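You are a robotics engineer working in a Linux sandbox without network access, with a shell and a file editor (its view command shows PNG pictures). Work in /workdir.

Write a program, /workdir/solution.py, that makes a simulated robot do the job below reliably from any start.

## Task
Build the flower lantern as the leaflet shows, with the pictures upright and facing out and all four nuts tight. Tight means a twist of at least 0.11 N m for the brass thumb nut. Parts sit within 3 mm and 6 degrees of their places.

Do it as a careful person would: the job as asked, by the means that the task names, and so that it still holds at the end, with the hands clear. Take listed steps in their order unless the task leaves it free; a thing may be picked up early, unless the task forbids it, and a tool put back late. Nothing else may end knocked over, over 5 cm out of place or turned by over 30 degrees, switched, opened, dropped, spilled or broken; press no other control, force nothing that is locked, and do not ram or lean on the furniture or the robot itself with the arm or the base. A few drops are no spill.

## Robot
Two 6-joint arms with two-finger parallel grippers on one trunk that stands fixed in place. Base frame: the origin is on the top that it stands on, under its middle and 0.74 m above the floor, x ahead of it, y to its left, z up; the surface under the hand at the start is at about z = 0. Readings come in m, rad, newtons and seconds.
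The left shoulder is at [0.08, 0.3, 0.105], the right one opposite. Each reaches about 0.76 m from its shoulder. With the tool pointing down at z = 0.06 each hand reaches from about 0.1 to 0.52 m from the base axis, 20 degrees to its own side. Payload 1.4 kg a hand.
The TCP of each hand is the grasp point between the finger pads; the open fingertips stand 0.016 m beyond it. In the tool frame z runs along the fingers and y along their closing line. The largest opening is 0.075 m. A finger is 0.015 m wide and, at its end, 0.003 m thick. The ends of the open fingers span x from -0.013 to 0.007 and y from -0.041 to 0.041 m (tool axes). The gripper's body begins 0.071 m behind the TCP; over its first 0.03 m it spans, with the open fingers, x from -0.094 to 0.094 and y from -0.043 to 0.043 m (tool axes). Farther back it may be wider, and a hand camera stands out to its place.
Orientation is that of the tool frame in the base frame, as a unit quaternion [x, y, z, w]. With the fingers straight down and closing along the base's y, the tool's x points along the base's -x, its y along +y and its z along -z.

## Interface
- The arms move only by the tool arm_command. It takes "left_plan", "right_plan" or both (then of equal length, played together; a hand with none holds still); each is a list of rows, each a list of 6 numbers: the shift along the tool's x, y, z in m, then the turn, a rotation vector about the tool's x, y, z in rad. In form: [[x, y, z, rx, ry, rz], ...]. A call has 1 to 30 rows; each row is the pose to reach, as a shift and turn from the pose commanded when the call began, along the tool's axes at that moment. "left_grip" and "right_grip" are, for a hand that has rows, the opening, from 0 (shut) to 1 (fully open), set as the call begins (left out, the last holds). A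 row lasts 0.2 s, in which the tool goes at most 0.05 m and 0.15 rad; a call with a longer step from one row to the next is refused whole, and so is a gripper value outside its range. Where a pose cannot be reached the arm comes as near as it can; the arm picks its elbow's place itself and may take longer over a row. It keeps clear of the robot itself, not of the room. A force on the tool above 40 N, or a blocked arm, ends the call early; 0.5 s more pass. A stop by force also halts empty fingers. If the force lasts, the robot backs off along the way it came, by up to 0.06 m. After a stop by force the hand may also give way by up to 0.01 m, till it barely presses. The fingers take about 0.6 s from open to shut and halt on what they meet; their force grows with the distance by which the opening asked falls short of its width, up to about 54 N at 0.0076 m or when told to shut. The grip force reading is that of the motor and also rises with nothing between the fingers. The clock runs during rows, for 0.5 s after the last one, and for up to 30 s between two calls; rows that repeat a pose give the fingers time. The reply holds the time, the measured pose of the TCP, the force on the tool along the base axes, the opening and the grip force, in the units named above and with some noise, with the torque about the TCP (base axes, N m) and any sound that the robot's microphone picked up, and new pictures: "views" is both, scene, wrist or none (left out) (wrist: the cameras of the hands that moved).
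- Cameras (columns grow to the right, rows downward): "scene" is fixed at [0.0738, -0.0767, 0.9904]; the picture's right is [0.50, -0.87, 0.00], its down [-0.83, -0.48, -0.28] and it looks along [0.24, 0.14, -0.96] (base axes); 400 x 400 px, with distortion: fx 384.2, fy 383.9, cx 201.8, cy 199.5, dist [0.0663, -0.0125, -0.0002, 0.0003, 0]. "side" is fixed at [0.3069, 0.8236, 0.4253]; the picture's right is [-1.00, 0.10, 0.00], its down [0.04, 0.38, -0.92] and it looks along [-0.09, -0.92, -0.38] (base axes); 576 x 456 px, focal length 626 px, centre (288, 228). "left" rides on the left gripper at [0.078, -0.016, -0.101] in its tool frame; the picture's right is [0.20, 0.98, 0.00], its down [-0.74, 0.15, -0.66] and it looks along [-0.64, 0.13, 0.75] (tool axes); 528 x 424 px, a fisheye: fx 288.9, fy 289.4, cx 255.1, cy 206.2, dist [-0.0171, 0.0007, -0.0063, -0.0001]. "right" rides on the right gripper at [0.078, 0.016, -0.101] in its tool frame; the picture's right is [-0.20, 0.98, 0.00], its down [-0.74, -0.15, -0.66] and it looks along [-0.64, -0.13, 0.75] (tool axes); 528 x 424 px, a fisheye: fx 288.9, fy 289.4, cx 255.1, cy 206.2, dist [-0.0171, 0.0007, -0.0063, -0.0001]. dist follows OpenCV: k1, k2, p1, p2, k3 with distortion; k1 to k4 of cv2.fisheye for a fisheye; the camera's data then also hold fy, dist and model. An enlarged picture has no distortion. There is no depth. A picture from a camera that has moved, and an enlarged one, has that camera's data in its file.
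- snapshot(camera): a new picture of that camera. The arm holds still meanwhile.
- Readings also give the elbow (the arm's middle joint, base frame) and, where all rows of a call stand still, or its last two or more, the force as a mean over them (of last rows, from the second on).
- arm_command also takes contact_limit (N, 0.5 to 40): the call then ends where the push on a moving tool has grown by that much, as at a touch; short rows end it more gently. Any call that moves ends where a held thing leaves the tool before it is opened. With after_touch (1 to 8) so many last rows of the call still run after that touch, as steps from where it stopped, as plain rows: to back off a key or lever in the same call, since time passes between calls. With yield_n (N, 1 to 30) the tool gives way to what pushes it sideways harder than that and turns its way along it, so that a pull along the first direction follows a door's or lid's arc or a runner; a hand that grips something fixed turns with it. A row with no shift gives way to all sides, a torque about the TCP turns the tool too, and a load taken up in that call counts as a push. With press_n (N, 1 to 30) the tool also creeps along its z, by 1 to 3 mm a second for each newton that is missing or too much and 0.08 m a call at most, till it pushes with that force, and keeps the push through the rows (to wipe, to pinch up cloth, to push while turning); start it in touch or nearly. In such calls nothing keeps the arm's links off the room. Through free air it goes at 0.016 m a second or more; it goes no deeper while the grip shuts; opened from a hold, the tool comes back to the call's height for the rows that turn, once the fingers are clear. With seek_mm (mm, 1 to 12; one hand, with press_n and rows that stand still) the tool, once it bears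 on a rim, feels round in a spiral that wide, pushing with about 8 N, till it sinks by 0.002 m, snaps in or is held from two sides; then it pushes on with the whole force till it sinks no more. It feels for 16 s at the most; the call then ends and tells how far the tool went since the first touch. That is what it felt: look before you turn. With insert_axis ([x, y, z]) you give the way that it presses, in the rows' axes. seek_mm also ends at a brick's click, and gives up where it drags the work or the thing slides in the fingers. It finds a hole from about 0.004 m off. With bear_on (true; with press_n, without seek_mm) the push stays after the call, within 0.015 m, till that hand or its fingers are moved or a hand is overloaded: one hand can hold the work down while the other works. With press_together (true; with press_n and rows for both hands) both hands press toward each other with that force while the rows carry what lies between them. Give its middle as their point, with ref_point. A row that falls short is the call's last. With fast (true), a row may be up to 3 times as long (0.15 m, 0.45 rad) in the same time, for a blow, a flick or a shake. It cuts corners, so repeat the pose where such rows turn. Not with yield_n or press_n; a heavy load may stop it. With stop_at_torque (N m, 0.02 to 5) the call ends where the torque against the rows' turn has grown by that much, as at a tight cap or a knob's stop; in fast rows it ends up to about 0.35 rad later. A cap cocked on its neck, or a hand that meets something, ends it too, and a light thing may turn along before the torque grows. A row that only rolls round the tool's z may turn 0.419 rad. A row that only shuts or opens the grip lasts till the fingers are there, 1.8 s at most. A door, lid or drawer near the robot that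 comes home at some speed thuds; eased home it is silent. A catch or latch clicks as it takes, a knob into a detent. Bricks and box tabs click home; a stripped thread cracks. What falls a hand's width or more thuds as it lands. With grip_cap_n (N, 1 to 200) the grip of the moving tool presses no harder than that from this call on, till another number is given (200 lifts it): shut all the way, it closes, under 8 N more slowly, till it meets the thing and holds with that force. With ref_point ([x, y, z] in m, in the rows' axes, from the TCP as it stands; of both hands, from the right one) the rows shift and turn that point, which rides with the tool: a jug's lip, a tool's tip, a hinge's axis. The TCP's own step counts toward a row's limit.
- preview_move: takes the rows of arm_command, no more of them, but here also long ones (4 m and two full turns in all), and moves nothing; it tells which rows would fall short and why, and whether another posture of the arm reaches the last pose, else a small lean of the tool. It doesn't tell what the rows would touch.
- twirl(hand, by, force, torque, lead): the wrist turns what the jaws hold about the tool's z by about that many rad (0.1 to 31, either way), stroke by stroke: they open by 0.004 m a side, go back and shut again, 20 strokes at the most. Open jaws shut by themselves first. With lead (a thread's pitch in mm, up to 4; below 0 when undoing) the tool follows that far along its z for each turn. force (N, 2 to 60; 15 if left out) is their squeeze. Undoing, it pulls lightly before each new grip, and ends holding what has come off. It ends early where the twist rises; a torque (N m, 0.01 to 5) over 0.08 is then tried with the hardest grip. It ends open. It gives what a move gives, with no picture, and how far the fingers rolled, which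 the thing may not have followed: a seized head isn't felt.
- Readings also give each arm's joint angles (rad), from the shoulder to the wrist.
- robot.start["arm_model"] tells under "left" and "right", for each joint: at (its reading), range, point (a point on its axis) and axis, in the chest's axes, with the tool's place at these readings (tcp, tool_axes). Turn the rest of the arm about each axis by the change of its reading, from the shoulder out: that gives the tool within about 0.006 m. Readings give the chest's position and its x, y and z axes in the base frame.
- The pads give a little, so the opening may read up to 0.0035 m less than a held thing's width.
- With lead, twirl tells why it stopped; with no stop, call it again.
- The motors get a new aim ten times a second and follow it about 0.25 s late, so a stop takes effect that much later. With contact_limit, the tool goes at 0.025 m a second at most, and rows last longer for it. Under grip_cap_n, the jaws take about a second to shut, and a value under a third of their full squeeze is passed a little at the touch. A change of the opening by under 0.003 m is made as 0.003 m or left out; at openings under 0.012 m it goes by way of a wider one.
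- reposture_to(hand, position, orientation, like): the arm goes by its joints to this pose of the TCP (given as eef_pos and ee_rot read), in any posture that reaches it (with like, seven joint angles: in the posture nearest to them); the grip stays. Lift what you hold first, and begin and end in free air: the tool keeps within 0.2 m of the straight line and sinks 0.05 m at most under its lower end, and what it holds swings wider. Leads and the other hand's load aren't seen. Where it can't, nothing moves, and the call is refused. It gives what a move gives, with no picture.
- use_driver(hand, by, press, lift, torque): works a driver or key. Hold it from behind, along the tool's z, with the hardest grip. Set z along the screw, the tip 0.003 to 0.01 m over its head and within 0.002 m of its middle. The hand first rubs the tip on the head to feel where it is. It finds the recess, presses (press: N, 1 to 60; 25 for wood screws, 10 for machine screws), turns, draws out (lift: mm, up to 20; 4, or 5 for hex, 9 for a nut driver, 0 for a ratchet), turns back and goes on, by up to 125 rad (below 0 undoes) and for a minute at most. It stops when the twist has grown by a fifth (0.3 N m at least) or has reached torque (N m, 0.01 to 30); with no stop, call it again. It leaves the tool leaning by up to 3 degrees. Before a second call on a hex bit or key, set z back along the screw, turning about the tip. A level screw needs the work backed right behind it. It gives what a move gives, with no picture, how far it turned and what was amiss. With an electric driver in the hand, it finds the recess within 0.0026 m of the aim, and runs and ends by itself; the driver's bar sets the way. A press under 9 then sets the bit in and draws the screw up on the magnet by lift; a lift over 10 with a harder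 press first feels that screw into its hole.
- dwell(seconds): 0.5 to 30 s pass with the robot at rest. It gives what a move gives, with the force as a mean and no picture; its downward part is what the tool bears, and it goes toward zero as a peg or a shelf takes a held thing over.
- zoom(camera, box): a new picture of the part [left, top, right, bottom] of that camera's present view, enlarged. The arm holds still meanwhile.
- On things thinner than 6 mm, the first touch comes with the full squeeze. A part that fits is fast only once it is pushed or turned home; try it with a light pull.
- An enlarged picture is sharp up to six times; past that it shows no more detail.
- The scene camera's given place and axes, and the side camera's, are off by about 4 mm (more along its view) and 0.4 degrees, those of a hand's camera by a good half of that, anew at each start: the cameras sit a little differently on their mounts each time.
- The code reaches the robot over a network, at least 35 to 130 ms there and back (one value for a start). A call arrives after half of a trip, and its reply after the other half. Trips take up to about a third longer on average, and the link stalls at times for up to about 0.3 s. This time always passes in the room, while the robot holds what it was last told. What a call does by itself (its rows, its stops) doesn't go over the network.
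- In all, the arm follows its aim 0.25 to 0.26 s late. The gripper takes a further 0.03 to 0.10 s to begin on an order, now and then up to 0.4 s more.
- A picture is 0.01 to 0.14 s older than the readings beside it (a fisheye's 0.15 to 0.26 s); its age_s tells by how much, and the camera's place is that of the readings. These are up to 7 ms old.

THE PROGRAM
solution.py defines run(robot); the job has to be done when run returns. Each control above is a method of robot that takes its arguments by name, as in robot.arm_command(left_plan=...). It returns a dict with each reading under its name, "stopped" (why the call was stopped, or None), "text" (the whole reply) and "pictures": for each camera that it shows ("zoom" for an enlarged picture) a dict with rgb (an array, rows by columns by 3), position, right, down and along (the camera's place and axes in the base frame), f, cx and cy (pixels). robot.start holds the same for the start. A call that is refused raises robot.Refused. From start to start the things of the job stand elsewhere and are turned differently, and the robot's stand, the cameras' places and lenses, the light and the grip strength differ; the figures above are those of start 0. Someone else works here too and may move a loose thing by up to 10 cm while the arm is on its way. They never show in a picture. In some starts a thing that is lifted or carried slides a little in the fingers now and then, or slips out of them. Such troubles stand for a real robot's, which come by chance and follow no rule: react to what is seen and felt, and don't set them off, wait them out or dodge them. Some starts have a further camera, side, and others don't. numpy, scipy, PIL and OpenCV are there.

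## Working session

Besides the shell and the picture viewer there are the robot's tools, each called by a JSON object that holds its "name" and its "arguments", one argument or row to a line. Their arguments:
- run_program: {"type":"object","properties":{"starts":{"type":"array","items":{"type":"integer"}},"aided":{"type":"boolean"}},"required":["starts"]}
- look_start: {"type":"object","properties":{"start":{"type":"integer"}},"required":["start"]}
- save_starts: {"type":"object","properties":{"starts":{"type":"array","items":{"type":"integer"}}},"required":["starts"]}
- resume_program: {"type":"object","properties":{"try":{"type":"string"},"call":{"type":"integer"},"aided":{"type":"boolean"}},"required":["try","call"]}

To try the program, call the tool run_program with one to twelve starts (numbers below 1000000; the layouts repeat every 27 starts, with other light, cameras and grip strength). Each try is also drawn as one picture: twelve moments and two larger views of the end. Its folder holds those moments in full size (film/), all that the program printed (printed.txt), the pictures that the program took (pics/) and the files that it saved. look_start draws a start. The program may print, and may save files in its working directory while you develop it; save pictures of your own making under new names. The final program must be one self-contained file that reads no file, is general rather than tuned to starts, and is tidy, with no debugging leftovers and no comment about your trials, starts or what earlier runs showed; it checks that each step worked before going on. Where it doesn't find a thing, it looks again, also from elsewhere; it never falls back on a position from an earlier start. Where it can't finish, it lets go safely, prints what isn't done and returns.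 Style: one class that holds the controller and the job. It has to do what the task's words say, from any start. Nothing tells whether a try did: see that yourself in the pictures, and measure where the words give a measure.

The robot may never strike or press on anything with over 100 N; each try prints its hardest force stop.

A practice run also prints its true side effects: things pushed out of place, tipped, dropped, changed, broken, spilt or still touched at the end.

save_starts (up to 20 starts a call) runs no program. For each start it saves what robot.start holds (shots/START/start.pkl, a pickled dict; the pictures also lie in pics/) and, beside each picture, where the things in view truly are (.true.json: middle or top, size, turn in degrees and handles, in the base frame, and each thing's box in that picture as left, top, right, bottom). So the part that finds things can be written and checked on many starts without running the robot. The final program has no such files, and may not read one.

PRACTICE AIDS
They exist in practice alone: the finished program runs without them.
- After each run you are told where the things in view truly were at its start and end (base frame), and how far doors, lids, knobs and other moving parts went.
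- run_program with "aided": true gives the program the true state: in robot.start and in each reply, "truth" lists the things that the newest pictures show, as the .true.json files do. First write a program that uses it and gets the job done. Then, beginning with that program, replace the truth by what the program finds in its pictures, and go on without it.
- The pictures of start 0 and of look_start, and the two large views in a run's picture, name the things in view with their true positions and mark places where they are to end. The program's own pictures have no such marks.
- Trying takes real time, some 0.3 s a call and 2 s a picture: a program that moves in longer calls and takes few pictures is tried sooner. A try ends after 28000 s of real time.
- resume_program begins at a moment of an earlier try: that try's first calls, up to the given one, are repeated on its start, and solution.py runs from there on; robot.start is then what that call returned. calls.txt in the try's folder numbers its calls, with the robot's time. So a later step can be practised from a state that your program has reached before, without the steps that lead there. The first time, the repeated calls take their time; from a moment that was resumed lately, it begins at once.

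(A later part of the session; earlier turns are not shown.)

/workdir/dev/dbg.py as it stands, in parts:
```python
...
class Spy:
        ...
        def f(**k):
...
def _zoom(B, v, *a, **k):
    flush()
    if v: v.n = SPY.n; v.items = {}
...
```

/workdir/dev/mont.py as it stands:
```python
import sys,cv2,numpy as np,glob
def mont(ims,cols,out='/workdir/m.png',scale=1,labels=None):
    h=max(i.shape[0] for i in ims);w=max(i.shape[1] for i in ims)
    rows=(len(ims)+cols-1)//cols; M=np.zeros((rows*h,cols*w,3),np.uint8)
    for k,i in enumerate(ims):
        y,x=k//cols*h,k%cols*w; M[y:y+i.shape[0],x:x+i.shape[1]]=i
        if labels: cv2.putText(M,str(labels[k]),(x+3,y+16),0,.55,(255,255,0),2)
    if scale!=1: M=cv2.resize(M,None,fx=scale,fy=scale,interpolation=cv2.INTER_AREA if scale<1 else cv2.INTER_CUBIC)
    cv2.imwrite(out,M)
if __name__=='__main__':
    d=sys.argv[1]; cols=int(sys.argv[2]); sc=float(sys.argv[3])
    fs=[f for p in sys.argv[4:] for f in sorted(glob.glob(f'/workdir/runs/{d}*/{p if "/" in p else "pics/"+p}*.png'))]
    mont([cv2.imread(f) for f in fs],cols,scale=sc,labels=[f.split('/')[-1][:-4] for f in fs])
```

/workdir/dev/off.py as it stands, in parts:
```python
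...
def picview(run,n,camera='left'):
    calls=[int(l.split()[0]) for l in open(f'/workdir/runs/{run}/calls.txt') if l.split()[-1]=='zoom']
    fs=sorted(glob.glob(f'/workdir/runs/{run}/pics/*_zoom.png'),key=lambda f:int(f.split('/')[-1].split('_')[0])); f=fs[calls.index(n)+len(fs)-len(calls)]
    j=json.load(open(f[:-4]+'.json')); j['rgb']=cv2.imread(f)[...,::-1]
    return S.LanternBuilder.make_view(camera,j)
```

```bash
cd /workdir/dev; cat p1_arm.py p2_see.py
```

```text
    # ------------------------------------------------------------------ kinematics and the arms' errors

    @staticmethod
    def forward(arm, q):
        """The tool's poses for joint angles."""
        q, s = np.moveaxis(q, -1, 0), arm.side
        return (pose(FOOT * [1, s, 1]) @ spin(2, -s * q[0]) @ pose(X * SHOULDER) @ spin(1, q[1]) @ pose(Z * UPPER)
                @ spin(1, q[2] - BEND) @ pose(Z * FORE) @ spin(1, q[3] + BEND) @ pose(Z * WRIST)
                @ spin(0, -s * (q[4] - np.pi / 2)) @ spin(2, -s * q[5]) @ pose(TOOL))

    @staticmethod
    def joints(arm, tools):
        """The joint angles for tool poses; beyond the arm's reach, the elbow's is out of range."""
        s = arm.side
        x, y, z = np.moveaxis(tools[..., :3, 3] - tools[..., :3, :3] @ TOOL - FOOT * [1, s, 1], -1, 0)
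        swing = np.arctan2(y, x)
        rest = spin(2, -swing) @ tools
        pitch, sway = np.arctan2(rest[..., 0, 2], rest[..., 2, 2]) % (2 * np.pi), -np.arcsin(np.clip(rest[..., 1, 2], -1, 1))
        rest = spin(0, -sway) @ spin(1, -pitch) @ rest
        out, up = np.hypot(x, y) - SHOULDER - WRIST * np.sin(pitch), z - WRIST * np.cos(pitch)
        elbow = np.arccos(np.clip((out ** 2 + up ** 2 - UPPER ** 2 - FORE ** 2) / (2 * UPPER * FORE), -1, 1))
        shoulder = np.arctan2(out, up) - np.arctan2(FORE * np.sin(elbow), UPPER + FORE * np.cos(elbow))
        elbow = elbow + BEND
        return np.stack([-s * swing, shoulder, elbow, pitch - shoulder - elbow, np.pi / 2 - s * sway,
                         -s * np.arctan2(rest[..., 1, 0], rest[..., 0, 0])], -1)

    def slack(self, arm, q):
        """How far joint angles are from their stops, and from folding the hand onto the arm's foot or upper arm."""
        tools, upper = self.forward(self.arms["left"], q * [0, 1, 1, 1, 1, 1]), spin(1, q[..., 1])[..., :3, 2]
        true = q + self.joint_error(arm, q, arm.error)
        slack = np.min([q - Q_MIN, Q_MAX - q, true - Q_MIN + OVERTRAVEL, Q_MAX + OVERTRAVEL - true], axis=0).min(-1)
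        for centre, radius in HAND_BALLS:
            point = (tools @ centre)[..., :3] - FOOT
            from_foot, point = point - Z * np.clip(point[..., 2:], -FOOT[2], 0), point - X * SHOULDER
            from_arm = point - upper * np.clip((point * upper).sum(-1, keepdims=True), 0, UPPER)
            slack = np.minimum(slack, 3 * (np.linalg.norm([from_foot, from_arm], axis=-1).min(0) - radius))
        return slack

    @staticmethod
    def joint_error(arm, q, error):
        pitches = np.cumsum(q[..., 1:4], -1) - [0, BEND, 0]
        levers = np.cumsum((np.sin(pitches) * [UPPER, FORE, 0.15])[..., ::-1], -1)[..., ::-1]
        total = error[OFFSET] + error[GAIN] * (q - Q_USUAL) + error[LASH] * arm.lash + error[PLAY]
        total[..., 1:4] += error[SAG] * (levers - [0.3, 0.27, 0.03])
        return total

    @staticmethod
    def foot_error(arm, error):
        foot = FOOT * [1, arm.side, 1]
        return pose(foot + error[FOOT_ERROR][:3], error[FOOT_ERROR][3:]) @ pose(-foot)

    def tool(self, arm, q=None, error=None):
        """Where the tool truly is, now or at other readings."""
        q, error = arm.q if q is None else q, arm.error if error is None else error
        return self.foot_error(arm, error) @ self.forward(arm, q + self.joint_error(arm, q, error))

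    def eye(self, arm, error=None):
        """Where a hand's camera truly is."""
        error = arm.error if error is None else error
        return self.tool(arm, error=error) @ arm.mount @ pose(error[MOUNT][:3], error[MOUNT][3:])

    def aim(self, arm, tools):
        """The readings at which the tool truly has these poses."""
        q = self.joints(arm, inverse(self.foot_error(arm, arm.error)) @ tools)
        return q - self.joint_error(arm, q - self.joint_error(arm, q, arm.error), arm.error)

    def eye_slope(self, arm):
        eye = self.eye(arm)
        return np.array([gap(eye, self.eye(arm, arm.error + step)) for step in 1e-5 * np.eye(len(arm.error))]).T / 1e-5

    def eye_cov(self, arm):
        slope = self.eye_slope(arm)
        return slope @ arm.cov @ slope.T

    def learn(self, arm, eye, information):
        """Updates an arm's error model with a measured pose of its camera (an iterated Kalman step)."""
        before, noise = arm.error, inverse(information + np.eye(6)) + spread(0.05 * MM, 0.02 * DEG)
        for _ in range(2):
            slope = self.eye_slope(arm)
            gain = arm.cov @ slope.T @ inverse(slope @ arm.cov @ slope.T + noise)
            arm.error = before + gain @ (gap(self.eye(arm), eye) + slope @ (arm.error - before))
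        cov = arm.cov - gain @ slope @ arm.cov
        arm.cov = (cov + cov.T) / 2

    def set_reading(self, arm, read):
        """Takes a new reading of the tool; the joints' play is forgotten as they move."""
        arm.read, q = read, self.joints(arm, read)
        if arm.q is not None:
            keep = np.ones(len(arm.error))
            keep[PLAY] = np.exp(-np.maximum(abs(q - arm.q) - 0.001, 0) / 0.15 - 0.002)
            arm.error = arm.error * keep
            arm.cov = arm.cov * np.outer(keep, keep) + np.diag((1 - keep ** 2) * ERROR_SIZES ** 2)
            arm.lash = np.clip(arm.lash + (q - arm.q) / np.maximum(-arm.error[LASH], BACKLASH), -1, 1)
        arm.q = q

    # ------------------------------------------------------------------ moving

    def take_readings(self, reply):
        for name, arm in self.arms.items():
            self.set_reading(arm, pose(reply[name + "_eef_pos"], Rotation.from_quat(reply[name + "_ee_rot"]).as_matrix()))
            arm.opening, arm.force, arm.torque = (np.array(reply[f"{name}_{key}"]) for key in ("opening", "contact_force", "torque"))

    def send(self, arm, reads, width=None, **options):
        """Commands a row of poses, given as readings. Returns whether the robot went through with them."""
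        if width is not None:
            arm.width = min(width, FULL_OPENING)
            options[arm.name + "_grip"] = arm.width / FULL_OPENING
        for first in range(0, len(reads), 30):
            steps = inverse(arm.command) @ reads[first:first + 30]
            rows = np.c_[steps[:, :3, 3], Rotation.from_matrix(steps[:, :3, :3]).as_rotvec()]
            reply = self.robot.arm_command(**{arm.name + "_plan": rows.tolist()}, **options)
            self.take_readings(reply)
            self.stopped = bool(reply["stopped"]) or "out of reach" in reply["text"]
            if self.stopped:
                self.restart(arm, reply[arm.name + "_joint angles"])
                return False
            arm.command = reads[first:first + 30][-1]
        return True

    def restart(self, arm, posture):
        """After a move that was cut short: commands the pose that the tool has, from which the next rows count."""
        arm.command, arm.bias = arm.read, np.zeros(6)
        with contextlib.suppress(self.robot.Refused):
            self.take_readings(self.robot.reposture_to(
                hand=arm.name, position=arm.read[:3, 3].tolist(), like=[float(angle) for angle in posture],
                orientation=Rotation.from_matrix(arm.read[:3, :3]).as_quat().tolist()))

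    def follow(self, arm, corners, stride=0.045, hold=1, **options):
        """Moves along straight lines between joint angles, in rows no longer than a stride."""
        path, most = [self.joints(arm, arm.command)], 0.435 if options.get("fast") else 0.135
        for corner in np.clip(corners, Q_MIN + 0.003, Q_MAX - 0.003):
            count = 1
            while True:
                leg = np.linspace(path[-1], corner, count + 1)
                reads = self.forward(arm, leg)
                turns = Rotation.from_matrix(reads[:-1, :3, :3].transpose(0, 2, 1) @ reads[1:, :3, :3]).magnitude()
                longest = max(np.linalg.norm(np.diff(reads[:, :3, 3], axis=0), axis=1).max() / stride, turns.max() / most)
                if longest <= 1:
                    break
                count = max(count + 1, int(count * longest))
            path += list(leg[1:])
        return self.send(arm, self.forward(arm, np.array(path[1:] + path[-1:] * hold)), **options)

    def glide(self, arm, *targets, stride=0.015, lead=1.0, **options):
        """Moves the tool along straight lines, leading each joint by what its backlash and friction hold back."""
        stops = [self.tool(arm), *targets]
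        path = self.aim(arm, np.concatenate([line(a, b, stride, 0.11) for a, b in itertools.pairwise(stops)]))
        if self.slack(arm, path).min() < -0.004:
            raise Trouble("a pose is out of reach")
        way = np.tanh((np.diff(np.r_[[arm.q], path], axis=0) * (len(path) / 0.0015)) ** 3)
        arm.goal = path[-1] + (arm.lash - way[-1]) * arm.error[LASH]
        path += (arm.lash - way) * arm.error[LASH] + lead * STICTION * way + arm.bias
        return self.follow(arm, path, **options)

    def settle(self, arm, target, within, points=((0, 0, 0),), axes=np.eye(4), tries=10):
        """Repeats a move till some points of the tool frame are in place, within a length along each axis.

        Returns whether they came near, and were not held up by something.
        """
        def miss():
            return np.linalg.norm((place(self.tool(arm), points) - place(target, points)) @ axes[:3, :3] / within, axis=1).max()

        bias = arm.bias
        for attempt in range(tries):
            if miss() < 1 + attempt / tries:
                return True
            self.glide(arm, target, lead=0.6, hold=0)
            arm.bias = np.clip(arm.bias + 0.3 * np.clip(arm.goal - arm.q, -0.005, 0.005), -0.02, 0.02)
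        if miss() > 3:
            arm.bias = bias
        return miss() <= 3

    def drag(self, arm, targets):
        """Moves the tool through some poses against friction, leading each joint by as much as it has lagged."""
        lead, stops = np.zeros(6), [self.tool(arm), *targets]
        path = self.aim(arm, np.concatenate([line(a, b, 0.012, 0.2) for a, b in itertools.pairwise(stops)]))
        for q in [*path, path[-1], path[-1]]:
            if not self.follow(arm, [q + lead], stride=0.008, hold=0):
                return
            lead = np.clip(lead + 0.6 * (q - arm.q), -DRAG_TORQUES / STIFFNESS, DRAG_TORQUES / STIFFNESS)
        self.follow(arm, [arm.q])

    def grip(self, arm, width, force=200, rows=2):
        """Opens or shuts the fingers where they are."""
        self.send(arm, np.array([arm.command] * rows), width, grip_cap_n=force)

    # ------------------------------------------------------------------ keeping clear

    def floor(self, points):
        """The height of the mat, or of the bare top, under some points."""
        return MAT_TOP * (abs(place(inverse(self.mat), points)[..., :2]) < MAT_HALF).all(-1)

    def obstacles(self, skip=()):
        """Points on everything that stands in the way."""
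        clouds = [place(thing.pose, thing.shape.dots) for thing in self.things
                  if thing.state not in ("held", "lost") and not any(thing is other for other in skip)]
        return np.concatenate(clouds + [POLE, self.ceiling])

    def clearance(self, parts, cloud, floor=True):
        """The least distance of shapes, each at a row of poses, from a cloud of points, the floor and the leaflet."""
        least = 0.03
        for shape, poses in parts:
            corners = shape.corners @ poses[:, :3, :3].transpose(0, 2, 1) + poses[:, None, :3, 3]
            on_mat = place(inverse(self.mat), corners)
            over = (abs(on_mat[..., :2]) < MAT_HALF + 0.003).all(-1)
            leaflet = (MAT_HALF[0] + LEAFLET_GAP - on_mat[..., 0]) * np.cos(LEAFLET_LEAN) + corners[..., 2] * np.sin(LEAFLET_LEAN)
            least = min(least, leaflet.min(), (corners[..., 2] - over * MAT_TOP).min() + (0.002 if floor else 0.03))
            for at, low, high in zip(poses, corners.min(1) - least, corners.max(1) + least):
                near = cloud[((cloud > low) & (cloud < high)).all(1)]
                if len(near):
                    local = np.c_[(near - at[:3, 3]) @ at[:3, :3], np.ones(len(near))].T
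                    least = min(least, *((planes @ local).max(0).min() for planes in shape.solids))
                if least < 0:
                    return least
        return least

    def hand_clearance(self, arm, tools, cloud, width=None):
        """The clearance of a hand at a row of poses, with what it holds unless another opening is given; the other arm is parked."""
        parts = [(gripper_shape(arm.side, round((arm.opening if width is None else width) / MM)), tools)]
        if arm.held and width is None:
            parts.append((arm.held.shape, tools @ arm.in_hand))
        return self.clearance(parts, np.r_[cloud, PARKED_ARM * [1, -arm.side, 1]])

    def route(self, arm, goal, width):
        """The corners of the shortest way to some joint angles through a roadmap, keeping clear of everything.

        Only near its ends may the way be as narrow as they are. A held thing, which may slide, gets more room.
        """
        ends, cloud = np.array([arm.q, goal]), self.obstacles()
        heights = np.array([0.02, 0.04, 0.07, 0.1, 0.14, 0.2])
        raised = self.aim(arm, np.concatenate([pose(Z * height) @ self.tool(arm, ends) for height in heights]))
        swung = np.concatenate([ends - np.eye(6)[1] * height / 0.33 for height in heights])
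        high = np.c_[ends[:, 0], np.tile(PARKED[1:], (2, 1))]
        plain = np.r_[ends, raised, swung, high, (high + ends) / 2, (high + swung[-4:-2]) / 2]
        scattered = np.repeat(swung, 6, axis=0) + self.rng.normal(size=(6 * len(swung), 6)) * [0.12, 0.1, 0.15, 0.2, 0.15, 0.2]
        margins, tips = (0.024, 0.014, 0.005)[not arm.held:], self.tool(arm, ends)[:, :2, 3]
        for margin, nodes in itertools.product(margins, (plain, np.r_[plain, scattered])):
            room = np.array([self.hand_clearance(arm, self.tool(arm, q)[None], cloud, width) for q in nodes])
            nodes = nodes[np.r_[True, True, ((room > margin) & (self.slack(arm, nodes) > 0.01))[2:]]]
            lengths, free = np.linalg.norm((nodes[:, None] - nodes) * LEVERS, axis=2) + 0.02, set()

            def is_free(i, j):
                leg = np.linspace(nodes[i], nodes[j], int(lengths[i, j] / 0.008))
                tools, slack = self.tool(arm, leg), self.slack(arm, leg)
                away = np.linalg.norm(tools[:, None, :2, 3] - tips, axis=2)
                enough = np.minimum((room[:2] - 0.001 + 0.15 * np.maximum(away - 0.015, 0)).min(1), margin)
                return slack.min() >= min(slack[0], slack[-1], 0) and all(
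                    self.hand_clearance(arm, tools[k, None], cloud, width) >= enough[k] for k in self.rng.permutation(len(leg)))

            for _ in range(400):
                before, way = dijkstra(lengths, indices=1, return_predecessors=True)[1], [0]
                if before[0] < 0:
                    break
                while way[-1] != 1:
                    way.append(before[way[-1]])
                for i, j in itertools.pairwise(way):
< truncated lines 257-292 >
... view.c
        flat = p[..., :2] / np.maximum(p[..., 2:], 1e-4)
        if view.model:
            flat = flat * (1 + view.dist[0] * np.minimum((flat ** 2).sum(-1, keepdims=True), 1))
        return flat * view.f + view.c

    @staticmethod
    def rays(view, pixels):
        """The directions, in the camera's axes, of pixels of an enlarged picture."""
        flat = (np.asarray(pixels, float) - view.c) / view.f
        return unit(np.concatenate([flat, np.ones_like(flat[..., :1])], -1))

    def on_level(self, view, pixels, z):
        rays = self.rays(view, pixels) @ view.pose[:3, :3].T
        return view.pose[:3, 3] + rays * (z - view.pose[2, 3]) / np.minimum(rays[..., 2:], -1e-3)

    @staticmethod
    def sample(image, pixels):
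        pixels = np.asarray(pixels, np.float32)
        return cv2.remap(image, pixels if pixels.ndim == 3 else pixels[None], None, cv2.INTER_LINEAR,
                         borderMode=cv2.BORDER_REPLICATE)

    @staticmethod
    def is_green(rgb):
        r, g, b = np.moveaxis(rgb + 4, -1, 0)
        return (g > 1.2 * r) & (g > 1.02 * b) & (b > 0.85 * r)

    # ------------------------------------------------------------------ a camera's place, from the mat's grid

    def grid_points(self, view):
        """Rays to points on the grid's lines, and for each the mat's axis that its line crosses."""
        green = self.is_green(cv2.GaussianBlur(view.rgb, (0, 0), 1.0))
        green = cv2.erode(green.astype(np.uint8), np.ones((5, 5), np.uint8), borderValue=0)
        rows, columns = np.nonzero(green[::6, ::6])
        pixels, axes = [np.zeros((0, 2))], [np.zeros(0, int)]
        seen = place(inverse(self.mat), self.on_level(view, np.c_[columns, rows] * 6, MAT_TOP))[:, :2]
        seen = seen[(abs(seen) < MAT_HALF + 0.03).all(1)]
        if len(seen) > 30 and np.ptp(seen, axis=0).min() > 0.01:
            grey, step = np.log(view.rgb.sum(-1) + 20), 0.4 * MM
            for axis in (0, 1):
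                def pixel(a, b):
                    return self.project(view, self.mat[:3, 3] + a[..., None] * self.mat[:3, axis]
                                        + b[..., None] * self.mat[:3, 1 - axis]).astype(np.float32)
                across = np.arange(seen[:, axis].min(), seen[:, axis].max(), step)
                along = np.arange(seen[:, 1 - axis].min(), seen[:, 1 - axis].max(), MM)
                flat = pixel(*np.meshgrid(across, along))
                free = cv2.erode(cv2.remap(green, flat, None, cv2.INTER_NEAREST), np.ones((7, 11), np.uint8),
                                 borderValue=0)[::4] > 0
                level = cv2.blur(self.sample(grey, flat), (1, 7))[::4]
                level = ndimage.gaussian_filter1d(level, 1.3, axis=1)
                left, right = level - np.roll(level, 4, 1), level - np.roll(level, -4, 1)
                ridge = left + right
                i, j = np.nonzero((free & (np.minimum(left, right) > 0.012)
                                   & (ridge == cv2.dilate(ridge, np.ones((1, 41), np.uint8))))[:, 1:-1])
                a, b, c = ridge[i, j], ridge[i, j + 1], ridge[i, j + 2]
                pixels.append(pixel(across[j + 1] + 0.5 * step * (a - c) / np.minimum(a - 2 * b + c, -1e-6), along[::4][i]))
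                axes.append(np.full(len(i), axis))
        return self.rays(view, np.concatenate(pixels)), np.concatenate(axes)

    def grid_misfit(self, camera, rays, axes):
        """How far each grid point lies from its line, the change of that with the camera's pose, and its range."""
        directions, across = rays @ camera[:3, :3].T, self.mat[:3, :3].T[axes]
        reach = directions * (camera[2, 3] - MAT_TOP) / np.maximum(-directions[:, 2:], 1e-3)
        coordinate = ((camera[:3, 3] + reach - self.mat[:3, 3]) * across).sum(1) + axes * PITCH / 2
        index = np.floor(coordinate / PITCH)
        odd = np.where(axes == 0, np.isin(index, ODD_LINES[0]), np.isin(index, ODD_LINES[1]))
        slope = across - np.outer((directions * across).sum(1) / np.minimum(directions[:, 2], -1e-3), Z)
        return (coordinate - (index + 0.5) * PITCH + (odd - 0.5) * 0.48 * MM, np.c_[slope, np.cross(reach, slope)],
                np.linalg.norm(reach, axis=1) * np.linalg.norm(slope, axis=1))

    def fit_grid(self, view, prior):
        """The camera's pose that puts the grid points on the lines, with its information matrix; or None."""
        rays, axes = self.grid_points(view)
        if min(np.sum(axes == 0), np.sum(axes == 1)) < 8 or len(axes) < 40:
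            return None
        some = self.rng.permutation(len(axes))[:240]
        count = int(np.clip(2e7 * np.trace(prior[3:, 3:]) - 200, 1, 12000))
        steps = self.rng.normal(size=(count, 6)) @ np.linalg.cholesky(prior).T
        steps[0] = 0
        turned = Rotation.from_rotvec(steps[:, 3:]).as_matrix().transpose(0, 2, 1)
        directions = (rays[some] @ view.pose[:3, :3].T @ turned @ self.mat[:3, :3]).astype(np.float32)
        phase = (directions[:, np.arange(len(some)), axes[some]] / np.maximum(-directions[..., 2], 0.05)
                 * (view.pose[2, 3] + steps[:, 2:3] - MAT_TOP).astype(np.float32) * np.float32(2 * np.pi / PITCH))
        member = np.eye(2)[axes[some]]
        order = np.argsort(-np.hypot(np.cos(phase) @ member, np.sin(phase) @ member).sum(1))
        best, hold = None, np.linalg.inv(prior) / 25
        for step in steps[order[:4]]:
            camera = nudge(view.pose, step)
            wave = np.exp(2j * np.pi * self.grid_misfit(camera, rays, axes)[0] / PITCH) @ np.eye(2)[axes]
            camera[:3, 3] -= self.mat[:3, :2] @ np.angle(wave) * PITCH / (2 * np.pi)
            for width in np.array([3, 2, 1.5, 1, 0.7, 0.5, 0.4, 0.3, 0.3]) * MM:
                misfit, slope, distance = self.grid_misfit(camera, rays, axes)
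                noise = np.hypot(0.25 * distance / view.f[0], 0.05 * MM)
                weight = (1 + (misfit / np.maximum(width, 2 * noise)) ** 2) ** -2 / noise ** 2
                information = slope.T @ (slope * weight[:, None])
                camera = nudge(camera, -np.linalg.solve(information + hold, slope.T @ (weight * misfit)))
            share = np.mean(abs(misfit) < np.minimum(3 * noise, 1.2 * MM))
            if share > 0.6 and (best is None or share > best.share):
                best = Record(pose=camera, information=information / 4, share=share)
        if best:
            lines = np.round((best.pose[:3, 3] - view.pose[:3, 3]) @ self.mat[:3, :2] / PITCH)
            best.pose[:3, 3] -= self.mat[:3, :2] @ lines * PITCH
        return best

    # ------------------------------------------------------------------ a part's place, from its edges

    @staticmethod
    def hidden(eye, points, blockers):
        """Which points lie behind or in one of the blockers: each a pose, the planes of a solid and a margin."""
        covered = np.zeros(len(points), bool)
        for at, planes, margin in blockers:
            normals = planes[:, :3] @ at[:3, :3].T
            start = normals @ (eye - at[:3, 3]) + planes[:, 3] - margin
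            rate = (points - eye) @ normals.T + 1e-12
            cut = -start / rate
            enter, leave = np.where(rate < 0, cut, 0).max(1), np.where(rate > 0, cut, 9).min(1)
            covered |= (enter < leave) & (leave > 0) & (enter < 1 - 2.5 * MM / np.linalg.norm(points - eye, axis=1))
        return covered

    def outline(self, view, edges, at, blockers=None):
        """A shape's edge samples in a view: which show, their pixels, normals and motion with the pose."""
        eye, axes = view.pose[:3, 3], at[:3, :3].T
        points, along, face_a, face_b = place(at, edges[:, :3]), *(edges[:, i:i + 3] @ axes for i in (3, 6, 9))
        sight = eye - points
        sees_a, sees_b = [(unit(sight) * face).sum(1) for face in (face_a, face_b)]
        is_barrel, outward = ~edges[:, 6:9].any(1), unit(np.cross(along, sight))
        sign = np.where(is_barrel, edges[:, 11], np.sign((outward * (face_a + face_b)).sum(1)))
        bulge = np.where((~is_barrel & (np.minimum(sees_a, sees_b) > 0))[:, None], unit(face_a + face_b), outward * sign[:, None])
        points = points + edges[:, 12:] * (bulge - (face_a + face_b) * ~is_barrel[:, None])
        pixels = self.project(view, points)
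        local = (points - eye) @ view.pose[:3, :3]
        depth = np.maximum(local[:, 2], 1e-3)
        shift = (view.pose[:3, :2].T - (local[:, :2] / depth[:, None])[..., None] * view.pose[:3, 2]) * (view.f[0] / depth)[:, None, None]
        tangent = (shift @ along[..., None])[..., 0]
        scale = view.f[0] / depth
        shows = ((is_barrel | (np.maximum(sees_a, sees_b) > 0.1)) & (depth > 0.02) & (np.linalg.norm(tangent, axis=1) > 0.25 * scale)
                 & (pixels > 3).all(1) & (pixels < view.size - 4).all(1))
        if blockers and shows.any():
            shows[shows] = ~self.hidden(eye, points[shows], blockers)
        return Record(shows=shows, points=points, pixels=pixels, normals=unit(tangent[:, ::-1] * [1, -1]), scale=scale,
                      motion=np.concatenate([shift, np.cross((points - at[:3, 3])[:, None], shift)], -1))

    @staticmethod
    def edge_field(view, blur):
        """Thin edges as vectors of twice their direction, blurred so that a clear edge still peaks at about 1."""
        if 0 not in view.fields:
            dx, dy = [cv2.Sobel(view.rgb, cv2.CV_32F, i, 1 - i) / 8 for i in (1, 0)]
            tensor = cv2.GaussianBlur(np.dstack([(dx * dx - dy * dy).sum(-1), (2 * dx * dy).sum(-1)]), (0, 0), 0.8)
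            size = np.sqrt(np.hypot(tensor[..., 0], tensor[..., 1])) + 1e-6
            angle = 0.5 * np.arctan2(tensor[..., 1], tensor[..., 0])
            here = np.dstack(np.meshgrid(*[np.arange(n, dtype=np.float32) for n in view.size]))
            across = np.dstack([np.cos(angle), np.sin(angle)])
            crest = np.all([size >= cv2.remap(size, here + s * across, None, cv2.INTER_LINEAR) for s in (1, -1)], axis=0)
            view.grain = float(np.median(size))
            floor = 3.5 * view.grain + 0.008 * view.rgb.sum(-1)
            view.fields[0] = tensor * (crest / (size ** 2 + floor ** 2))[..., None]
        if blur not in view.fields:
            field = cv2.GaussianBlur(view.fields[0], (0, 0), blur) * 2.5 * blur
            view.fields[blur] = field / np.maximum(np.hypot(field[..., :1], field[..., 1:]), 1)
        return view.fields[blur]

    def search(self, views, edges, at, prior, blockers):
        """The pose within the prior whose edges meet the most edges in the pictures, by annealed sampling."""
        root, seen = np.linalg.cholesky(prior), []
        for view, blocking in zip(views, blockers):
            trace = self.outline(view, edges, at, blocking)
            some = self.rng.permutation(np.flatnonzero(trace.shows))[:220]
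            if len(some) > 5:
                (nx, ny), motion = trace.normals[some].T, trace.motion[some] @ root
                seen.append((view, trace.pixels[some], motion, np.c_[nx * nx - ny * ny, 2 * nx * ny].astype(np.float32),
                             np.sqrt((motion ** 2).sum((1, 2)).mean())))
        if not seen:
            return at
        kept, width, widest = np.zeros((1, 6)), 1.3, max(entry[4] for entry in seen)
        while True:
            count = 1500 if len(kept) == 1 else 500
            draws = np.r_[kept, kept[self.rng.integers(len(kept), size=count)] + width * self.rng.normal(size=(count, 6))]
            score = 0
            for view, pixels, motion, double, extent in seen:
                field = self.edge_field(view, min((1.2, 2.0, 3.5, 6.0), key=lambda b: abs(b - 0.25 * width * extent)))
                moved = pixels + (draws @ motion.reshape(-1, 6).T).reshape(len(draws), -1, 2)
                score = score + np.maximum((self.sample(field, moved) * double).sum(-1), 0).sum(1)
            score = score / sum(len(entry[1]) for entry in seen) - 0.004 * (draws ** 2).sum(1)
            kept, width = draws[np.argsort(-score)[:25]], width * 0.55
            if width * widest < 1.0:
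                return nudge(at, root @ kept[0])

    def match(self, view, trace, reach):
        """For the samples that show: the offset in pixels to the nearest clear edge, and how clear it is."""
        self.edge_field(view, 0)
        pixels, normals = trace.pixels[trace.shows], trace.normals[trace.shows]
        offsets = np.arange(-reach - 2, reach + 2.1, 0.5)
        track = pixels[:, None] + offsets[:, None] * normals[:, None]
        rows = [self.sample(view.rgb, track + s * normals[:, None, ::-1] * [1, -1]) for s in (-1.5, 0, 1.5)]
        profile = sum(rows) / 3
        across = np.linalg.norm(profile[:, 3:] - profile[:, :-3], axis=-1) / 1.5
        along = np.linalg.norm(rows[0] - rows[2], axis=-1)[:, 2:-1] / 3
        floor = 2.5 * view.grain + 0.005 * profile.sum(-1)[:, 2:-1]
        clear = (across ** 2 / (across ** 2 + floor ** 2) * (across > 1.5 * along))[:, 1:-1]
        a, b, c = across[:, :-2], across[:, 1:-1], across[:, 2:]
        where = offsets[2:-3] + 0.25 + 0.25 * (a - c) / np.minimum(a - 2 * b + c, -1e-6)
        peak = (b >= a) & (b > c) & (b > 0.25 * b.max(1, keepdims=True))
        pick = np.arange(len(b)), np.argmax(peak * clear * np.exp(-0.5 * np.minimum((where / reach) ** 2, 50)), axis=1)
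        return np.clip(where[pick], -20, 20), (peak * clear)[pick]

    def fit(self, thing, views, mean, prior):
        """Fits a thing's edges in the pictures, within a prior round a pose: its pose and the share of edges that were met."""
        def blockers(at):
            return [others + [(at, planes, -0.8 * MM) for planes in thing.shape.solids] + view.hand for view in views]

        edges, others, hold = thing.shape.edges, self.blockers(thing), np.linalg.inv(prior)
        at = self.search(views, edges, mean, prior, blockers(mean))
        showing = [self.outline(view, edges, at, blocking).shows for view, blocking in zip(views, blockers(at))]
        for reach in (4.0, 3.0, 2.5, 2.0, 2.0, 2.0):
            information, pull, met = hold.copy(), hold @ gap(at, mean), [np.zeros(0)]
            for view, shows in zip(views, showing):
                trace = self.outline(view, edges, at)
                trace.shows &= shows
                if trace.shows.any():
                    offset, clear = self.match(view, trace, reach)
                    noise = np.hypot(0.35, 0.08 * MM * trace.scale[trace.shows])
                    weight = clear ** 2 / (1 + (offset / (0.75 * reach * noise)) ** 2) ** 2 / (2 * noise) ** 2
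                    slope = (trace.normals[trace.shows, None] @ trace.motion[trace.shows])[:, 0]
                    information += slope.T @ (slope * weight[:, None])
                    pull += slope.T @ (weight * offset)
                    met.append((clear > 0.4) & (abs(offset) < 0.4 + 1.6 * noise))
            at = nudge(at, np.linalg.solve(information, pull))
        met = np.concatenate(met)
        return Record(pose=at, count=len(met), share=met.sum() / max(len(met), 12))
```

```bash
cd /workdir/dev; cat off.py; sed -n 1,76p dbg.py; cat x12.py; cat mk.sh; ls ../runs/037_start187/pics | awk '$1>="200" && $1<"240"' | grep png | tr '\n' ' '
```

```text
"offline helpers"
import sys,pickle,glob,numpy as np,cv2,types,time
from mont import mont
np.set_printoptions(precision=2,suppress=True,linewidth=200)
def build(*files):
    m=types.ModuleType('sol'); exec(compile(''.join(open('/workdir/dev/'+f).read() for f in files),'sol','exec'),m.__dict__); return m
def logpics(run):
    for e in pickle.load(open(glob.glob(f'/workdir/runs/{run}/log.pkl')[0],'rb')):
        if 'pic' in e: yield e,dict(e['pic'],rgb=cv2.imdecode(e['pic']['rgb'],1))
def draw(B,view,items,up=1):
    im=np.clip(view.rgb*1.3,0,255).astype(np.uint8)[...,::-1].copy()
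    if up!=1: im=cv2.resize(im,None,fx=up,fy=up,interpolation=cv2.INTER_CUBIC)
    for edges,at,bl in items:
        l=B.outline(view,edges,at,bl)
        if not l.shows.any(): continue
        o,c=B.match(view,l,2.)
        for p,n,ok in zip((l.pixels[l.shows]+.5)*up-.5,l.normals[l.shows],(c>.4)&(abs(o)<1.3)):
            t=n[::-1]*[1,-1]*1.5
            cv2.line(im,tuple(((p-t)*16).astype(int)),tuple(((p+t)*16).astype(int)),(255,255,0) if ok else (0,0,255),1,cv2.LINE_AA,4)
    return im[::-1,::-1].copy() if view.camera in ('left','right') else im
import json,os
PARTS=sorted(f for f in os.listdir('/workdir/dev') if f[0]=='p' and f[1].isdigit() and f[2]=='_')
S=build(*PARTS,'truth.py'); globals().update({k:v for k,v in vars(S).items() if k[0]!='_'})
def truth_of(s): return [t for f in glob.glob(f'/workdir/shots/{s}/pics/*.true.json') for t in json.load(open(f))['things']]
def fake(s):
    d=pickle.load(open(f'/workdir/shots/{s}/start.pkl','rb')); B=S.LanternBuilder(types.SimpleNamespace(start=d,Refused=KeyError))
    B.things=things_from_truth(B,truth_of(s)); B.mat=mat_from(B.things); B.base=next(t for t in B.things if t.kind=='base'); return B
LAYOUTS=[s for s in range(27) if s!=15]
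def state(path):
    B=S.LanternBuilder.__new__(S.LanternBuilder); vars(B).update(pickle.load(open('/workdir/runs/'+path+'.pkl','rb')))
    for t in B.things: t.shape=S.SHAPES.get(t.kind,t.shape)
    return B
def picview(run,n,camera='left'):
    calls=[int(l.split()[0]) for l in open(f'/workdir/runs/{run}/calls.txt') if l.split()[-1]=='zoom']
    fs=sorted(glob.glob(f'/workdir/runs/{run}/pics/*_zoom.png'),key=lambda f:int(f.split('/')[-1].split('_')[0])); f=fs[calls.index(n)+len(fs)-len(calls)]
    j=json.load(open(f[:-4]+'.json')); j['rgb']=cv2.imread(f)[...,::-1]
    return S.LanternBuilder.make_view(camera,j)

# ---- development only: logging
import time as _time, pickle as _pickle, os as _os, traceback as _tb
np.set_printoptions(precision=2, suppress=True, linewidth=200, sign=' ')
class Spy:
    def __init__(s, r): s.r = r; s.start = r.start; s.Refused = r.Refused; s.n = 0; s.last = r.start; s.t0 = _time.time(); s.time = 0; s.alltruth = []; s.truth = []
    def __getattr__(s, name):
        def f(**k):
            s.n += 1; t0 = _time.time(); rep = getattr(s.r, name)(**k); TIMES[name] = TIMES.get(name, 0) + _time.time() - t0
            s.truth = rep.get('truth', []) or getattr(s, 'truth', [])
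            if name != 'zoom':
                s.last = rep if 'time_s' in rep else s.last; s.time = rep.get('time_s', s.time)
                if rep.get('stopped'): log('STOPPED', name, rep['stopped'])
                for l in rep['text'].split('\n'):
                    if not l.startswith(('left_', 'right_', 'chest', 'time_s', 'taken')) and 'joints allow' not in l and l.strip(): log('   TEXT', l[:260])
            return rep
        return f
SPY = None; TIMES = {}; LOG = open('log.txt', 'w')
def log(*a): print(f'[{SPY.n} {SPY.time:.0f}s {_time.time() - SPY.t0:.0f}r]', *a, file=LOG, flush=True)
def mmdeg(g): return f'{g[:3] * 1e3}mm {g[3:] / DEG}deg'
def draw(B, view, items):
    im = np.clip(view.rgb * 1.2, 0, 255).astype(np.uint8)[..., ::-1].copy()
    for edges, at, bl in items:
        l = B.outline(view, edges, at, bl)
        if not l.shows.any(): continue
        o, c = B.match(view, l, 2.)
        for p, n, ok in zip(l.pixels[l.shows], l.normals[l.shows], (c > .4) & (abs(o) < 1.3)):
            t = n[::-1] * [1, -1] * 1.5
            cv2.line(im, tuple(((p - t) * 16).astype(int)), tuple(((p + t) * 16).astype(int)), (255, 255, 0) if ok else (0, 0, 255), 1, cv2.LINE_AA, 4)
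    return im[::-1, ::-1].copy() if view.camera in HANDS else im
def wrap_method(name, after):
    if not hasattr(LanternBuilder, name): return
    old = getattr(LanternBuilder, name)
    def new(self, *a, **k):
        r = old(self, *a, **k); after(self, r, *a, **k); return r
    setattr(LanternBuilder, name, new)
VERBOSE = 1; SAVE = True
def _fit(B, r, thing, views, at, prior, edges=None, **k):
    if VERBOSE > 1 and (thing.state != 'lost' or r.share > .4): log('   fit', thing.kind, thing.state, mmdeg(gap(at, r.pose)), 'share', round(r.share, 2), r.count)
    if SAVE and thing.state != 'lost':
        for v in views:
            if hasattr(v, 'n'):
                v.items[id(thing)] = (thing.shape.edges if edges is None else edges, r.pose, B.blockers(thing) + v.hand); PENDING[v.n] = (B, v)
PENDING = {}
def flush():
    _os.makedirs('dbg', exist_ok=True)
    for n, (B, v) in PENDING.items(): cv2.imwrite(f'dbg/{n:04d}.jpg', draw(B, v, v.items.values()))
    PENDING.clear()
def _zoom(B, v, *a, **k):
    flush()
    if v: v.n = SPY.n; v.items = {}
wrap_method('fit', _fit); wrap_method('zoom', _zoom)
def _grid(B, r, view, prior):
    if VERBOSE > 1: log('   grid', view.camera, *((mmdeg(gap(view.pose, r.pose)), round(r.share, 2), 'sd', np.sqrt(np.diag(inverse(r.information + np.eye(6))))[:3] * 1e3) if r else ('none',)))
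wrap_method('fit_grid', _grid)
def _anch(old=LanternBuilder.anchor):
    def new(B, arm, view, fit, prior):
        n, eye = arm.anchors, view.pose; old(B, arm, view, fit, prior)
        if view.pose is not eye: log('anchor by edges', arm.name, arm.anchors > n, (B.eye(arm) - eye)[:3, 3] * 1e3)
    LanternBuilder.anchor = new
_anch()
def _cal(B, r, arm):
    sd = np.sqrt(np.diag(arm.cov)); log('calibrated', arm.name, 'foot', mmdeg(arm.error[FOOT_ERROR]), 'off', arm.error[OFFSET] / DEG, 'mount', mmdeg(arm.error[MOUNT]), 'sd', sd[MOUNT][:3] * 1e3, 'lash', arm.error[LASH] / DEG)
wrap_method('calibrate', _cal)
def _settle(B, r, arm, *a, **k):
    if VERBOSE > 2: log('   settled', 'bias', arm.bias * 1e3, 'F', arm.force)
wrap_method('settle', _settle)
def begin(robot):
    global SPY
    SPY = Spy(robot); return LanternBuilder(SPY)
def by_truth(B):
    r = B.robot.snapshot(camera='scene'); t = B.robot.start['truth'] + r['truth']
    B.things = things_from_truth(B, list({(x['name'], round(x['centre'][0], 2), round(x['centre'][1], 2)): x for x in t}.values())); B.mat = mat_from(B.things); B.base = next(t for t in B.things if t.kind == 'base')
    log(len(B.things), 'things')
def save_state(B):
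    flush(); _pickle.dump({k: v for k, v in vars(B).items() if k not in ('robot', 'failures')}, open(f'state{SPY.n}.pkl', 'wb')); log('STATE saved', {k: round(v) for k, v in TIMES.items()}, 'cpu', round(_time.process_time()))
DROPS = {}
def _drop(old=LanternBuilder.insert):
    def new(B, arm, seat):
        kind = arm.held.kind
        if kind in DROPS:
            tilt = DROPS.pop(kind) * DEG
            spot = B.free_spots(arm.held)[24::24]
            at = level(B.held_pose(arm)); opts = [pose(s[:3, 3] + Z * .05, at[:3, :3]) @ inverse(arm.in_hand) @ pose(rotation=Y * tilt * sg) for s in sorted(spot[:8], key=lambda s: np.linalg.norm((s - at)[:3, 3])) for sg in (1, -1)]
            opts = [o for o in opts if B.hand_clearance(arm, o[None], B.obstacles()) > .01]
            B.travel(arm, B.reachable(arm, opts)); log('DROP', kind)
            B.grip(arm, .075); B.grip(arm, 0, rows=4); raise Trouble('dropped for a test')
        return old(B, arm, seat)
    LanternBuilder.insert = new
_drop()
def run(robot):
    global VERBOSE
    VERBOSE = 2
    if _os.getcwd().endswith(('170', '189')): DROPS.update(candle=55, frame=0)
    job(begin(robot))
#!/bin/bash
cd /workdir/dev; cat p[0-9]_*.py truth.py dbg.py $@ > ../solution.py
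python3 -m py_compile ../solution.py
206_zoom.png 207_zoom.png 210_zoom.png 211_zoom.png 215_zoom.png 216_zoom.png 218_zoom.png 219_zoom.png 227_zoom.png 228_zoom.png 238_zoom.png 239_zoom.png 
```

```bash
cd /workdir/dev; sed -n 255,275p p1_arm.py; sed -n 1,22p p2_see.py; cat > t50.py <<'EOF'
from off import *
fs=sorted(glob.glob('/workdir/runs/037_start187/pics/*_zoom.png'),key=lambda f:int(f.split('/')[-1].split('_')[0]))
print(len(fs))
calls=[int(l.split()[0]) for l in open('/workdir/runs/037_start187/calls.txt') if l.split()[-1]=='zoom']
print(len(calls))
ims=[]
for n in (208,211,214,217,220,226):
    v=picview('037_start187',n); ims.append(np.clip(v.rgb*1.2,0,255).astype(np.uint8)[::-1,::-1,::-1].copy())
mont(ims,3,scale=.8)
EOF
python3 t50.py
```

```text
                    way.append(before[way[-1]])
                for i, j in itertools.pairwise(way):
                    if (i, j) not in free and not is_free(i, j):
                        lengths[i, j] = lengths[j, i] = 0
                        break
                    free.add((i, j))
                else:
                    return nodes[way[1:]]
        raise Trouble(f"the {arm.name} hand finds no free way")

    def travel(self, arm, target, width=None):
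        """Goes to a pose round everything that stands in the way; if it is stopped, it goes back to the last corner."""
        arm.goal = self.aim(arm, target)
        if self.slack(arm, arm.goal) < 0:
            raise Trouble("a pose is out of reach")
        way = np.r_[[arm.q], self.route(arm, arm.goal, width)] + arm.bias
        if not self.follow(arm, way[1:], width=width) or abs(arm.q - arm.goal).max() > 0.1:
            misses = np.linalg.norm((np.linspace(way[:-1], way[1:]) - arm.q) * LEVERS, axis=2).min(0)
            self.follow(arm, [way[misses.argmin()]])
            raise Trouble(f"the {arm.name} hand was stopped on its way")
    # ------------------------------------------------------------------ cameras

    @staticmethod
    def make_view(camera, picture):
        u, _, vt = np.linalg.svd(np.array([picture["right"], picture["down"], picture["along"]], float).T)
        read = pose(picture["position"], u @ vt)
        rgb = cv2.GaussianBlur(np.asarray(picture["rgb"], np.float32), (0, 0), 0.8)
        return Record(camera=camera, rgb=rgb, read=read, pose=read, model=picture.get("model"),
                      dist=picture.get("dist"), f=np.array([picture["f"], picture.get("fy", picture["f"])]),
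                      c=np.array([picture["cx"], picture["cy"]]) - 0.5, size=np.array(rgb.shape[1::-1]),
                      fields={}, hand=[])

    @staticmethod
    def project(view, points):
        p = (np.asarray(points, float) - view.pose[:3, 3]) @ view.pose[:3, :3]
        if view.model == "fisheye":
            angle = np.arctan2(np.linalg.norm(p[..., :2], axis=-1), p[..., 2])[..., None]
            return unit(p[..., :2]) * angle * (1 + view.dist[0] * angle ** 2) * view.f + view.c
        flat = p[..., :2] / np.maximum(p[..., 2:], 1e-4)
        if view.model:
            flat = flat * (1 + view.dist[0] * np.minimum((flat ** 2).sum(-1, keepdims=True), 1))
        return flat * view.f + view.c
300
300
```

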